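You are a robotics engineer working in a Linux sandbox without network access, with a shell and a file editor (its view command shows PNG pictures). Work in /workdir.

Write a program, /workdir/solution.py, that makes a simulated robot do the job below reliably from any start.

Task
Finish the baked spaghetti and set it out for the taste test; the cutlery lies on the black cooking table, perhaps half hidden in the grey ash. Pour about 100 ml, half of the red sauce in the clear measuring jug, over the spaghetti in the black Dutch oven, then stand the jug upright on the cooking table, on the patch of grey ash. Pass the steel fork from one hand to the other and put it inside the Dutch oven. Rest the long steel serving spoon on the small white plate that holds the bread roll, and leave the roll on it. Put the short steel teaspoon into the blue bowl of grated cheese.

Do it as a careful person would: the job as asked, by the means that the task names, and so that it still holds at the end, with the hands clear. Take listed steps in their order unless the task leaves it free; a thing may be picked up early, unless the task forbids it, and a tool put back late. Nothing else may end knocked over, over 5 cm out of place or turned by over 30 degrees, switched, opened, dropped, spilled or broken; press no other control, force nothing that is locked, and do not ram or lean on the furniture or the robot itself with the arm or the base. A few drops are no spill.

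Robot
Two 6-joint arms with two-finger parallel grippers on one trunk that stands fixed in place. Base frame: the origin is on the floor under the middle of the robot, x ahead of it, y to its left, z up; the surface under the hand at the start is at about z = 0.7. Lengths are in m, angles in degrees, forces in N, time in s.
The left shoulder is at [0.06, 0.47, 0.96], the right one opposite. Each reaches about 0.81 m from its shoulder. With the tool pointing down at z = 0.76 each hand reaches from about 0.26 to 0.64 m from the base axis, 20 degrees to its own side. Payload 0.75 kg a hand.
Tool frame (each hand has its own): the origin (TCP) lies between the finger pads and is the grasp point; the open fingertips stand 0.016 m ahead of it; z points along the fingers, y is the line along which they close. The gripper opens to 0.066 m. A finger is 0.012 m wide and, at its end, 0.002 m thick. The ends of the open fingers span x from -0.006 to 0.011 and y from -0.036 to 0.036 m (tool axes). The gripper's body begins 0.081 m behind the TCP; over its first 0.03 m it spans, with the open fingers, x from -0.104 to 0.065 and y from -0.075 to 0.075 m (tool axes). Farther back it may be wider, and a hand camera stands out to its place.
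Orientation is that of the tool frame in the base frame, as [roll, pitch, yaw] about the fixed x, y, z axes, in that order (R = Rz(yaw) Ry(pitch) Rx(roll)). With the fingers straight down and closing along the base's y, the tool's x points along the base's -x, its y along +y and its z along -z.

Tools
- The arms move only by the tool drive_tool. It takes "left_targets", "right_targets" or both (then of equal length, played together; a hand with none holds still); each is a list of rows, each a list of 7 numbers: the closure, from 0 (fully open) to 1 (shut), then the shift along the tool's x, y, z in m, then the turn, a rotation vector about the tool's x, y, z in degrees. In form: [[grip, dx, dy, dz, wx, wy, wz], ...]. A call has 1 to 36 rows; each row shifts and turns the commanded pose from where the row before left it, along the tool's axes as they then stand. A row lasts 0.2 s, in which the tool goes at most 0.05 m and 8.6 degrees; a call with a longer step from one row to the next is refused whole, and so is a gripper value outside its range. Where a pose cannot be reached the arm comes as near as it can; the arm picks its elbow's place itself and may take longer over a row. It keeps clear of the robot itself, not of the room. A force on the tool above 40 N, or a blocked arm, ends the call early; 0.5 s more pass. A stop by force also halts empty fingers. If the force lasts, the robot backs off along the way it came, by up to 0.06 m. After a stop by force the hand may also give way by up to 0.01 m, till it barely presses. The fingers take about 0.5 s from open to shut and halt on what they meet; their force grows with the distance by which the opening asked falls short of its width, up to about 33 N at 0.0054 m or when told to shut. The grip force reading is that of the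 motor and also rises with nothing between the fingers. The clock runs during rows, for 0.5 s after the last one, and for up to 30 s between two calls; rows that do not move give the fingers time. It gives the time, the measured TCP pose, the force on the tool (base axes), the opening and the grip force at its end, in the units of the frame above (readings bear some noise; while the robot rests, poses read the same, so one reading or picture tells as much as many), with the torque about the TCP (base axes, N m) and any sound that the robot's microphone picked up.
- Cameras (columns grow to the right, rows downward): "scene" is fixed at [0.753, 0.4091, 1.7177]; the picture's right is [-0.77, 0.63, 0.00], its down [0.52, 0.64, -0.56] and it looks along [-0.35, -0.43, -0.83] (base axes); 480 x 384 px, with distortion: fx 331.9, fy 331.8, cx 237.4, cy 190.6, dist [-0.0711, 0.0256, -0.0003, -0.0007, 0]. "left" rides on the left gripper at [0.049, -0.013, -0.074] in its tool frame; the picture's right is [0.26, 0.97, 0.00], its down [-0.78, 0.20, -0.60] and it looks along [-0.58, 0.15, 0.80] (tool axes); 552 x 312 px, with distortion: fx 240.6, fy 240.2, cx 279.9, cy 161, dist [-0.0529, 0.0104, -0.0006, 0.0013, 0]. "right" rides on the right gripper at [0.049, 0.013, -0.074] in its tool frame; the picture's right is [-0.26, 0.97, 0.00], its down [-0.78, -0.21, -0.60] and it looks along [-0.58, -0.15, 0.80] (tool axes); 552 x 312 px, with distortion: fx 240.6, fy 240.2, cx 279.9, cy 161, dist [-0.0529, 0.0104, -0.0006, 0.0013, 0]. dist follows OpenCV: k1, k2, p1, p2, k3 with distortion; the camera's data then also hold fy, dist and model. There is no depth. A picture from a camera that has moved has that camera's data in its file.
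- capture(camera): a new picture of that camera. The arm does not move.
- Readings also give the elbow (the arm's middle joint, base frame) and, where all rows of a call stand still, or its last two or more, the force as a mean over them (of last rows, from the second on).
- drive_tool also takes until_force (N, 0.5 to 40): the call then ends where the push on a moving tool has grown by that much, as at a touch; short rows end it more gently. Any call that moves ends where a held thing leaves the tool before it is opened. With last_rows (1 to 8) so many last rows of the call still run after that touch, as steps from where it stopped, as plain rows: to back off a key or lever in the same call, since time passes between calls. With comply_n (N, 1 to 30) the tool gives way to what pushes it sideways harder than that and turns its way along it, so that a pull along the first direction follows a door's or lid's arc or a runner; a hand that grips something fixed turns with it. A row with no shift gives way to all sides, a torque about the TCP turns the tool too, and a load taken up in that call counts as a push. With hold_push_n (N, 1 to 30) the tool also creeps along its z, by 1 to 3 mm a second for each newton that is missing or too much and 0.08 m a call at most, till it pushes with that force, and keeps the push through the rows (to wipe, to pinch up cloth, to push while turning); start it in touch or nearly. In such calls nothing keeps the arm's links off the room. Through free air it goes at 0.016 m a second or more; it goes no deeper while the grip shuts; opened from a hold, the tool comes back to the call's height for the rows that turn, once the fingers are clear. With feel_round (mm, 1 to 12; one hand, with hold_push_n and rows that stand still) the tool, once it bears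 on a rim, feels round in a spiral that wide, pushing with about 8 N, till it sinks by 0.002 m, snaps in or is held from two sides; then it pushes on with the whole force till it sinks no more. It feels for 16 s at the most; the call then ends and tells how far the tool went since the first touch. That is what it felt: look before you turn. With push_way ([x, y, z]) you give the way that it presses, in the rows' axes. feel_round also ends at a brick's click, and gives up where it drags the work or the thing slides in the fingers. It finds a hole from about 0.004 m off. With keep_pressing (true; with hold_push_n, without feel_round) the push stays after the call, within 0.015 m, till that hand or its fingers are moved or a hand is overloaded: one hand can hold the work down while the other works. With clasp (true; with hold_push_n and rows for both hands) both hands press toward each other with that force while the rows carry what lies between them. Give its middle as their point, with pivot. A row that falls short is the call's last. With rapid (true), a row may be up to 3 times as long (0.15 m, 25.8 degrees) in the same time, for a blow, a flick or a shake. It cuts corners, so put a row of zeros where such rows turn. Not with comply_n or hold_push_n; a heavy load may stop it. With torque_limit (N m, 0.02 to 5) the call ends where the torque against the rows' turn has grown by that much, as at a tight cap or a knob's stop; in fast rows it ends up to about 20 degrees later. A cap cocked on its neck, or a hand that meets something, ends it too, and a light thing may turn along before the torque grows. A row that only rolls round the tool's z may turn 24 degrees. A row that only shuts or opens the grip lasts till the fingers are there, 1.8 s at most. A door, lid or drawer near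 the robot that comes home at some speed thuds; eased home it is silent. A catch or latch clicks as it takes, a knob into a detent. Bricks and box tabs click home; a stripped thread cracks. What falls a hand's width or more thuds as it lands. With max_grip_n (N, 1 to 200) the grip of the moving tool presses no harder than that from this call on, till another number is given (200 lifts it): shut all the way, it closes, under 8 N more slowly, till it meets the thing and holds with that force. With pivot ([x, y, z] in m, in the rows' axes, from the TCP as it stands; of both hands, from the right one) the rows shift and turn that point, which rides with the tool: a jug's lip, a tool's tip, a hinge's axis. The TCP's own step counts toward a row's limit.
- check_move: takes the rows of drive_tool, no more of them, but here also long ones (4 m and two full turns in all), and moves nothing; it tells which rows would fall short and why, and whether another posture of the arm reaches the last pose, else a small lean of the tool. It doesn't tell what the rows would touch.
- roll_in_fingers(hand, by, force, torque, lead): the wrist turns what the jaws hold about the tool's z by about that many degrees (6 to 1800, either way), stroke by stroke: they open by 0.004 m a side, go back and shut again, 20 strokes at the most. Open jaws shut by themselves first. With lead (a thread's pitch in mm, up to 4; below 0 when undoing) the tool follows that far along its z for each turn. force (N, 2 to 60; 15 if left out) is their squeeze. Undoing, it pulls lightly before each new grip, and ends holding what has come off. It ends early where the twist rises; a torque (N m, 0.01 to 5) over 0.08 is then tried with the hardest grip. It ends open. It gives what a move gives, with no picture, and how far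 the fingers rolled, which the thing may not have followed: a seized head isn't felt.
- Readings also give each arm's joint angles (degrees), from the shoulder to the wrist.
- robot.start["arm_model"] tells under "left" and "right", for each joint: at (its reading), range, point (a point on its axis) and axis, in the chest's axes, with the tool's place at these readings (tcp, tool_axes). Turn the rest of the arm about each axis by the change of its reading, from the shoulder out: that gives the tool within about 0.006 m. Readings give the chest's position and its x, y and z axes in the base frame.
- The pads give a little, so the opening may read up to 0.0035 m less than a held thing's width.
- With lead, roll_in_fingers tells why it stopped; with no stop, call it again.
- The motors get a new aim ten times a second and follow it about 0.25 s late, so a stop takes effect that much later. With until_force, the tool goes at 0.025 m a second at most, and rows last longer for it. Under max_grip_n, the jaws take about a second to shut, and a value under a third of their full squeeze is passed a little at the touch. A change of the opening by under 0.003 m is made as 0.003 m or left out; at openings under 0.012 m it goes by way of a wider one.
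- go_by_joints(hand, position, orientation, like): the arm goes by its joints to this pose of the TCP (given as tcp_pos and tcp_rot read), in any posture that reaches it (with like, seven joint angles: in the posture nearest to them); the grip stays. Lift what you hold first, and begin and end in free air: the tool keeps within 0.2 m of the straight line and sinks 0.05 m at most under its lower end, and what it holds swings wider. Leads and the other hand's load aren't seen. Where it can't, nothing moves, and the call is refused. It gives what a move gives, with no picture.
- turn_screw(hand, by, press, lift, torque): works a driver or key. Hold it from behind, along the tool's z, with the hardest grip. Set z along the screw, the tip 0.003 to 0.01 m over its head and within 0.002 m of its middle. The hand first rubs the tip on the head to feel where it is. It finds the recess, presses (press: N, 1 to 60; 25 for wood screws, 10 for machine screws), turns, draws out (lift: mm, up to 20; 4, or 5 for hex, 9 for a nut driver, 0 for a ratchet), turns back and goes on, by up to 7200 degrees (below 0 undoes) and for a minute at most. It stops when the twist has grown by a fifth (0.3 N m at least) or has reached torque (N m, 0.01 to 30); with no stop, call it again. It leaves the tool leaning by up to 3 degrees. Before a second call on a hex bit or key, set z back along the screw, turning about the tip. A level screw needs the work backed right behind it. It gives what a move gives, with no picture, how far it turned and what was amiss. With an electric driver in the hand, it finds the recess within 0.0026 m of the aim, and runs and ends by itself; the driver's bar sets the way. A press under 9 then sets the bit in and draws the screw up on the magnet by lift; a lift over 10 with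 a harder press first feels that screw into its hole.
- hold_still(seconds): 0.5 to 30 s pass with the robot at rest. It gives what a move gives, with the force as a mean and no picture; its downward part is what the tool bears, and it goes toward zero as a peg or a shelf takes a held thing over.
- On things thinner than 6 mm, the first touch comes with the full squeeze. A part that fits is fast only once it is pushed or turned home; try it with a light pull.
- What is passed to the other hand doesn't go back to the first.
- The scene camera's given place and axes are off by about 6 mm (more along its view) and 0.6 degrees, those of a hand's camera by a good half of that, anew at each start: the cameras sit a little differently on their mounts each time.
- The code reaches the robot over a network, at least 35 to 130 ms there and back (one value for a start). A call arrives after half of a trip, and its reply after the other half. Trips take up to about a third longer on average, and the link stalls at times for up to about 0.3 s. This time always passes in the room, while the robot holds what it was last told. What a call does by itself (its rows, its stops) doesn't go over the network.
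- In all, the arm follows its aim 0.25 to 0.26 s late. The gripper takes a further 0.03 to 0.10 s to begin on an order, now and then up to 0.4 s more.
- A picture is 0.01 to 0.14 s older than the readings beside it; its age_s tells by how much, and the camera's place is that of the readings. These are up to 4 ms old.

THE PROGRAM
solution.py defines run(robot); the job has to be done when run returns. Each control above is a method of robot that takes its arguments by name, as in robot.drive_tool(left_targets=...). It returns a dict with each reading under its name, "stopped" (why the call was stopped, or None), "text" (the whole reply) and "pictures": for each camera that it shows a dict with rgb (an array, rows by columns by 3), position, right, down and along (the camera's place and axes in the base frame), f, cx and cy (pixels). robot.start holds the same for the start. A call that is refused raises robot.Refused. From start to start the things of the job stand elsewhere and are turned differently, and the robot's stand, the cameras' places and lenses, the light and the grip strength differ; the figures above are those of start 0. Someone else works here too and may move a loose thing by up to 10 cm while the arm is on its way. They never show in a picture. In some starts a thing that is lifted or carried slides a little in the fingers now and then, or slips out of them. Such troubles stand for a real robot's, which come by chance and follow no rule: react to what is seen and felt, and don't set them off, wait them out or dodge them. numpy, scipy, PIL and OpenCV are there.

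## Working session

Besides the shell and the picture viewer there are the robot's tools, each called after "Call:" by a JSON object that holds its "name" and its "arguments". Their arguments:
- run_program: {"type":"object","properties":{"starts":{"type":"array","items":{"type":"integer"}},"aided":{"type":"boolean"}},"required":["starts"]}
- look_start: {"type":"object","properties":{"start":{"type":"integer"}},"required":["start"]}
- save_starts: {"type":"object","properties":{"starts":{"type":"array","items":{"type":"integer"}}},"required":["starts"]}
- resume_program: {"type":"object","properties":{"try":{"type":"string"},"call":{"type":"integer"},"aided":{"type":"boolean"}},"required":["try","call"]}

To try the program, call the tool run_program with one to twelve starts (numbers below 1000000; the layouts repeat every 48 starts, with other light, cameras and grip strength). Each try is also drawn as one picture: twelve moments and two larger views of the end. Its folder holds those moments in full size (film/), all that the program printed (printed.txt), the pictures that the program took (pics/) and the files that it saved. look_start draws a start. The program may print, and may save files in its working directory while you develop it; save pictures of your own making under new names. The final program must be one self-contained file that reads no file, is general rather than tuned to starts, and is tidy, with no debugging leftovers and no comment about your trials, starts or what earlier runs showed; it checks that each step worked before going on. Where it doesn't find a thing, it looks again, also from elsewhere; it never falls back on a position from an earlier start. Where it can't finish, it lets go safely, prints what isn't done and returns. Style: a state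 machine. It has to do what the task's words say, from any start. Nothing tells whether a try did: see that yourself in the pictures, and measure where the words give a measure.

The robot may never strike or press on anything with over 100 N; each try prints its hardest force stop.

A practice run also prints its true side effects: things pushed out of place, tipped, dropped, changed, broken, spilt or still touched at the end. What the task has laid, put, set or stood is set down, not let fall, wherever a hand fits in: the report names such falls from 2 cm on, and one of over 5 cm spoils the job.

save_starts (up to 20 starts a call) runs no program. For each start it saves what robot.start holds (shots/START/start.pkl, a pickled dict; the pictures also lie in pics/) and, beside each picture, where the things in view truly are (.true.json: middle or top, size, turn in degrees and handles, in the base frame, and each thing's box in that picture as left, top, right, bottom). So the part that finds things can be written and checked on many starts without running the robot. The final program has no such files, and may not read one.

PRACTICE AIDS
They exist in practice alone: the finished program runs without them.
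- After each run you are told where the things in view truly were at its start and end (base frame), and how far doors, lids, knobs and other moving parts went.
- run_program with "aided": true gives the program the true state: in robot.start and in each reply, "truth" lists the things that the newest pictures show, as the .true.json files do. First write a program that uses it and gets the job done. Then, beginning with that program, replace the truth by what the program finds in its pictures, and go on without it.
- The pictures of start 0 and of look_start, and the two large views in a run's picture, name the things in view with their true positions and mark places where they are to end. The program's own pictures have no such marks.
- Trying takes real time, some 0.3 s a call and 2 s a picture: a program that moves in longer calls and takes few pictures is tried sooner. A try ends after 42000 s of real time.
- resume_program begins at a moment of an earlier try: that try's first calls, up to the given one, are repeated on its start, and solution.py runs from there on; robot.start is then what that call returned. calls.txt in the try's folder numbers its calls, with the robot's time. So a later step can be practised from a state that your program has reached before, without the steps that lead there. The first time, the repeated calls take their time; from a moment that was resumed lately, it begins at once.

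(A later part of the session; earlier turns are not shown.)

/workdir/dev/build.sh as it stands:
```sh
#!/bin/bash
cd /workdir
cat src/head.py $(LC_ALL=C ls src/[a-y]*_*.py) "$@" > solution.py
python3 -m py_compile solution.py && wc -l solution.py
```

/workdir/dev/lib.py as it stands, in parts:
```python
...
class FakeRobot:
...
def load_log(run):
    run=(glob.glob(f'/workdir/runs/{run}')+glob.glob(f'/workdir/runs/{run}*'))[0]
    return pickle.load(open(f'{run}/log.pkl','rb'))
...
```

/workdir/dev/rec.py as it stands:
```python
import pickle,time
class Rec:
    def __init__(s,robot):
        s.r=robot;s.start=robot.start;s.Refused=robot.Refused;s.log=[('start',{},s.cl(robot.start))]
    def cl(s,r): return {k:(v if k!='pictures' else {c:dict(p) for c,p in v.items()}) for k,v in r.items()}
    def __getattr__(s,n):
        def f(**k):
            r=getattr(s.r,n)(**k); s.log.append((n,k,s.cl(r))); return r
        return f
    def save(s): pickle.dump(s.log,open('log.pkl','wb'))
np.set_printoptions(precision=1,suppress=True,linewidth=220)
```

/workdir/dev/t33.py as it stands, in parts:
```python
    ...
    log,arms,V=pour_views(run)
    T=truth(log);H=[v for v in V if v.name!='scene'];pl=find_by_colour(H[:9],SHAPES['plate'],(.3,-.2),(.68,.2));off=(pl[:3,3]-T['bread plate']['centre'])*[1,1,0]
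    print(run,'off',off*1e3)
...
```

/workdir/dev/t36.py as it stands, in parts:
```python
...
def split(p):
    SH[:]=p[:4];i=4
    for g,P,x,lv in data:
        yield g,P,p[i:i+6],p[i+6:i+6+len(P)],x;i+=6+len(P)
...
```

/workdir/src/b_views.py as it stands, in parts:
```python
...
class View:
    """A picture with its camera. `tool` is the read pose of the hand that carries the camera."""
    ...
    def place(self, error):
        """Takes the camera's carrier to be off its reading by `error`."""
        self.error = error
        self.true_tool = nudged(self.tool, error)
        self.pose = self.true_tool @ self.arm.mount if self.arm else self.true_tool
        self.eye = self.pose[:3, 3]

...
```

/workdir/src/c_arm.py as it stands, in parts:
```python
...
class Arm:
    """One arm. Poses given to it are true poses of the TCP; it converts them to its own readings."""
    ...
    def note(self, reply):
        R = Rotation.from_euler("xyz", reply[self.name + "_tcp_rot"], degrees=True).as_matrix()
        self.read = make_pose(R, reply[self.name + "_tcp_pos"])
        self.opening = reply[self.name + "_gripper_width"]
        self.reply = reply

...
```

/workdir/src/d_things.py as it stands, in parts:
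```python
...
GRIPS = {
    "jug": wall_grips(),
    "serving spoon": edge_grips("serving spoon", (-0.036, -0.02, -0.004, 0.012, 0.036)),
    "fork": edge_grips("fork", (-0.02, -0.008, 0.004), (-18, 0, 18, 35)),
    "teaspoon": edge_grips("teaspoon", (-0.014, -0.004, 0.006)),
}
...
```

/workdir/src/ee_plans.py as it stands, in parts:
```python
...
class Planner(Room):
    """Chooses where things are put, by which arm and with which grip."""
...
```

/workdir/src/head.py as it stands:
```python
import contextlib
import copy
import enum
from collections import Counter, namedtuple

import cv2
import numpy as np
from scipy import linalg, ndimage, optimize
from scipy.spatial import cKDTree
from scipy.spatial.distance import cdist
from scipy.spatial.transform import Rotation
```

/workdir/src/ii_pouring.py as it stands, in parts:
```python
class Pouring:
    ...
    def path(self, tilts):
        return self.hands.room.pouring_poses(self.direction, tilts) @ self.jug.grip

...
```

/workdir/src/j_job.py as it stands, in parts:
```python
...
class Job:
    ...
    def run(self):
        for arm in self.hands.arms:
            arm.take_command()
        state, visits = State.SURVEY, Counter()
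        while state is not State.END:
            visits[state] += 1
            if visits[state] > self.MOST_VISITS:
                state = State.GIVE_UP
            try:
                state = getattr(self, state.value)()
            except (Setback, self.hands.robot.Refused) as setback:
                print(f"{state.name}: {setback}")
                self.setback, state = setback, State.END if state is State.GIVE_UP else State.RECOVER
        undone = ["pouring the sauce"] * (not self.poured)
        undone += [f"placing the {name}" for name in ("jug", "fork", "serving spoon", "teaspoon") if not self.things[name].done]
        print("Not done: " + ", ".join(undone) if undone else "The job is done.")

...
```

View /workdir/runs/016_start3/film.png

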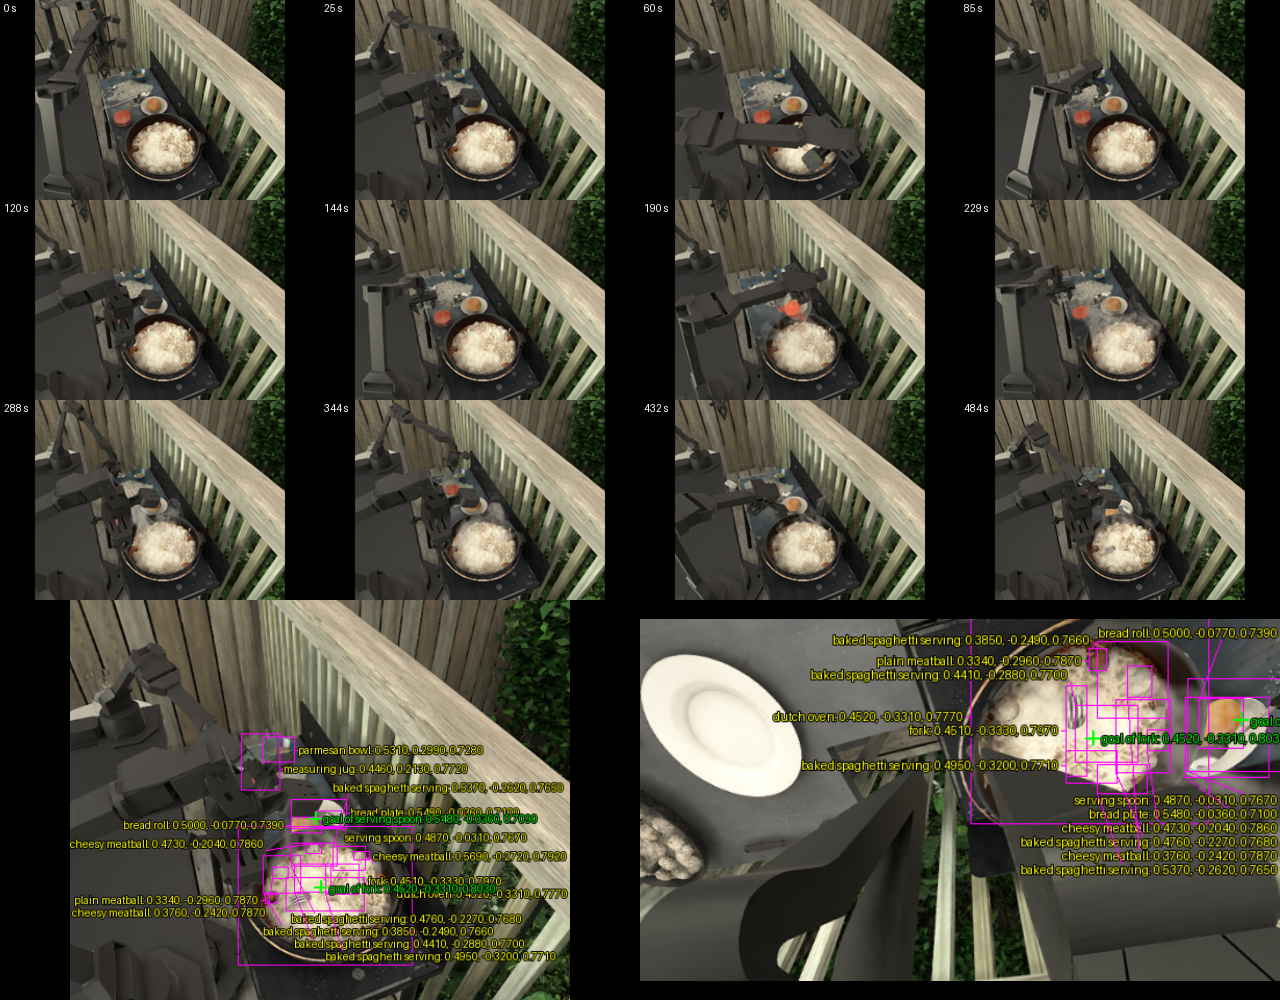

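```bash
cd /workdir && export OMP_NUM_THREADS=1 OPENBLAS_NUM_THREADS=1 && cat > dev/rl.py <<'E'
from lib import *
class Run:
    """a logged run of dev/dbg.py"""
    def __init__(s,run):
        s.log=load_log(run);s.rb=FakeRobot(s.log[0][2]);s.marks=[(k,r['tag']) for k,(n,a,r) in enumerate(s.log) if n=='mark']
    def find(s,tag,n=0): return [k for k,t in s.marks if t==tag][n]
    def arms(s,k):
        arms=[Arm(s.rb,n) for n in('left','right')]
        m=[r for n,a,r in s.log[:k+1] if n=='mark'][-1];rd=[r for n,a,r in s.log[:k+1] if 'left_tcp_pos' in r][-1]
        for a,mo,w in zip(arms,m['mount'],m['w']): a.note(rd);a.mount=mo;a.error_weights=w;a.mask_margin=7
        return arms,m
    def room(s,k):
        arms,m=s.arms(k);P=Planner(arms);P.floor=P.OVER_TABLE;P.table.pose=m['table']
        for n,(p,g,d) in m['things'].items(): t=P.things[n];t.pose,t.grip,t.done=p,g,d
        for a,h in zip(arms,m['held']):
            if h: a.held=P.things[h];a.grips=GRIPS[h]
        P.ash=m['ash'];return P
    def view(s,k):
        n,a,r=s.log[k];cam=a['camera']
        if cam=='scene': v=View(r['pictures'][cam])
        else:
            arm=Arm(s.rb,cam);arm.note([r for n,a,r in s.log[:k+1] if 'left_tcp_pos' in r][-1]);e,loc,arm.mount,arm.mask_margin,held=r['placed']
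            v=View(r['pictures'][cam],arm);v.place(e);v.located=loc;v.held=held
        v.k=k;v.name=cam;v.truth={t['name']:t for t in r.get('truth') or []};return v
    def snaps(s,a=0,b=None): return [k for k in range(a,b or len(s.log)) if s.log[k][0]=='capture']
    def views(s,a=0,b=None): return [s.view(k) for k in s.snaps(a,b)]
    def show(s,a,b,names=()):
        for k in range(a,min(b,len(s.log))):
            n,arg,r=s.log[k]
            if n=='mark': print(k,r['tag']);continue
            t=' '.join(f"{t['name'][:7]}{np.round(np.array(t['centre'])*1e3).astype(int)}t{t.get('tilt')}y{t.get('yaw')}" for t in r.get('truth') or [] if t['name'] in names)
            if n=='capture': print(k,'cap',arg['camera'][0],int(r.get('placed',(0,0))[1]),t);continue
            h='left' if 'left_targets' in arg or arg.get('hand')=='left' else 'right'
            print(k,n[:4],h[0],len(arg.get(h+'_targets',[])),np.round(np.array(r[h+'_tcp_pos'])*1e3).astype(int),np.round(r[h+'_force']).astype(int),r[h+'_gripper_width'],r['stopped'] or '',r['text'].split('sound')[1][:60] if 'sound' in r['text'] else '')
E
python3 - <<'E'
import sys;sys.path.insert(0,'dev')
from rl import *
for run in ('016_start3','016_start23'):
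    R=Run(run);k=R.find('>lay_spoon');e=R.find('>recover',1 if run=='016_start3' else 0);R.show(k,e+1,('bread plate','serving spoon'))
E
```

```text
250 >lay_spoon
251 >take
252 driv r 16 [ 278 -472 1122] [9 0 8] 0.0224  
253 driv l 2 [ 268  470 1129] [3 0 1] 0.0277  
254 driv l 20 [340 113 787] [-5 13  6] 0.0277  
255 driv l 3 [338 115 782] [1 0 5] 0.0277  
256 cap l 1 serving[410 110 711]t0y0.0 bread p[530   0 710]t0y-90.0
257 driv l 3 [338 115 782] [ 1 -6 -1] 0.0277  
258 driv l 3 [338 117 781] [  4 -10  -4] 0.0277  
259 driv l 7 [366 116 746] [-7 11  8] 0.0277  
260 driv l 3 [365 118 744] [ 1 -6  4] 0.0277  
261 driv l 3 [364 118 744] [ 5 -8 -2] 0.0277  
262 driv l 3 [365 116 745] [-5  7 -3] 0.0277  
263 cap l 0 serving[410 110 711]t0y0.0 bread p[530   0 710]t0y-90.0
264 driv l 5 [382 119 720] [-7 10  8] 0.0277  
265 cap l 0 serving[410 110 711]t0y0.0 bread p[530   0 710]t0y-90.0
266 >grasp
267 driv l 2 [383 119 720] [-7 10  9] 0.0125  
268 hold r 0 [ 276 -472 1122] [4 0 2] 0.0224  
269 <grasp
270 driv l 7 [381 122 742] [  9 -12 -13] 0.0125  
271 <take
272 >put
273 driv l 16 [463  -9 788] [-13  18   6] 0.0125  
274 >inspect
275 cap l 0 serving[487 -31 767]t24y-26.0 bread p[548 -36 710]t0y-132.0
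276 <inspect
277 >recover
205 >lay_spoon
206 >take
207 driv r 17 [ 282 -472 1127] [11  0  9] 0.0211  
208 driv l 2 [ 285  469 1129] [ 3 -1  0] 0.0279  
209 driv l 22 [365  51 780] [-4 14  6] 0.0279  
210 cap l 1 serving[460  60 711]t0y0.0 bread p[580 -50 710]t0y-90.0
211 driv l 6 [391  52 743] [-7 12  6] 0.0279  
212 cap l 1 serving[460  60 711]t0y0.0 bread p[580 -50 710]t0y-90.0
213 driv l 3 [392  52 742] [-7 12  7] 0.0279  
214 driv l 5 [410  50 720] [-8 12  8] 0.0279  
215 driv l 3 [410  52 718] [-2  2  5] 0.0279  
216 driv l 3 [410  52 719] [-6 11  4] 0.0279  
217 driv l 3 [410  51 719] [ 4 -6  0] 0.0279  
218 cap l 0 serving[460  60 711]t0y0.0 bread p[580 -50 710]t0y-90.0
219 driv l 3 [408  52 718] [ 10 -14  -4] 0.0279  
220 driv l 3 [405  51 718] [-3  6 -1] 0.0279  
221 >grasp
222 driv l 2 [405  51 718] [ 1 -3  1] 0.0128  
223 hold r 0 [ 280 -473 1126] [ 4  1 -1] 0.0211  
224 <grasp
225 driv l 7 [402  55 736] [  9 -14 -12] 0.0126  
226 <take
227 >put
228 driv l 26 [503 -31 801] [-15  14   5] 0.0123  
229 >inspect
230 cap l 0 serving[525 -58 763]t32y-57.0 bread p[ 620 -187  716]t9y-53.0
231 <inspect
232 >recover
```

```bash
cd /workdir && wc -l src/*.py dev/*.py
```

```text
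   108 src/a_geometry.py
   299 src/b_views.py
   270 src/c_arm.py
   235 src/d_things.py
   134 src/e_room.py
   233 src/ee_plans.py
   181 src/f_finding.py
   148 src/g_watch.py
   101 src/h_sauce.py
    13 src/head.py
   116 src/i_handling.py
    41 src/ii_pouring.py
   160 src/j_job.py
     7 dev/cache.py
    35 dev/cam.py
    24 dev/dbg.py
     6 dev/ed.py
    28 dev/exp1.py
    35 dev/exp2.py
    38 dev/exp3.py
    33 dev/exp4.py
    39 dev/exp5.py
    37 dev/exp6.py
    37 dev/exp7.py
    26 dev/exp8.py
    84 dev/exp_core.py
    19 dev/layouts.py
    50 dev/lib.py
    15 dev/mont.py
    24 dev/pl.py
    26 dev/quick.py
    11 dev/rec.py
    34 dev/rl.py
    15 dev/t1.py
    25 dev/t10.py
    22 dev/t11.py
    10 dev/t12.py
    21 dev/t13.py
    15 dev/t14.py
    19 dev/t16.py
    19 dev/t17.py
    71 dev/t2.py
    10 dev/t20.py
    12 dev/t21.py
    20 dev/t22.py
    15 dev/t23.py
    16 dev/t24.py
    23 dev/t25.py
    14 dev/t26.py
     9 dev/t27.py
     9 dev/t28.py
     8 dev/t29.py
    13 dev/t3.py
    56 dev/t30.py
     8 dev/t31.py
    19 dev/t32.py
    13 dev/t33.py
    11 dev/t34.py
    11 dev/t35.py
    44 dev/t36.py
     8 dev/t37.py
    14 dev/t38.py
    37 dev/t39.py
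    16 dev/t4.py
    38 dev/t40.py
    16 dev/t41.py
    13 dev/t42.py
    34 dev/t5.py
    16 dev/t6.py
     8 dev/t7.py
    39 dev/t8.py
    16 dev/t9.py
    27 dev/tmp_exp.py
  3457 total
```

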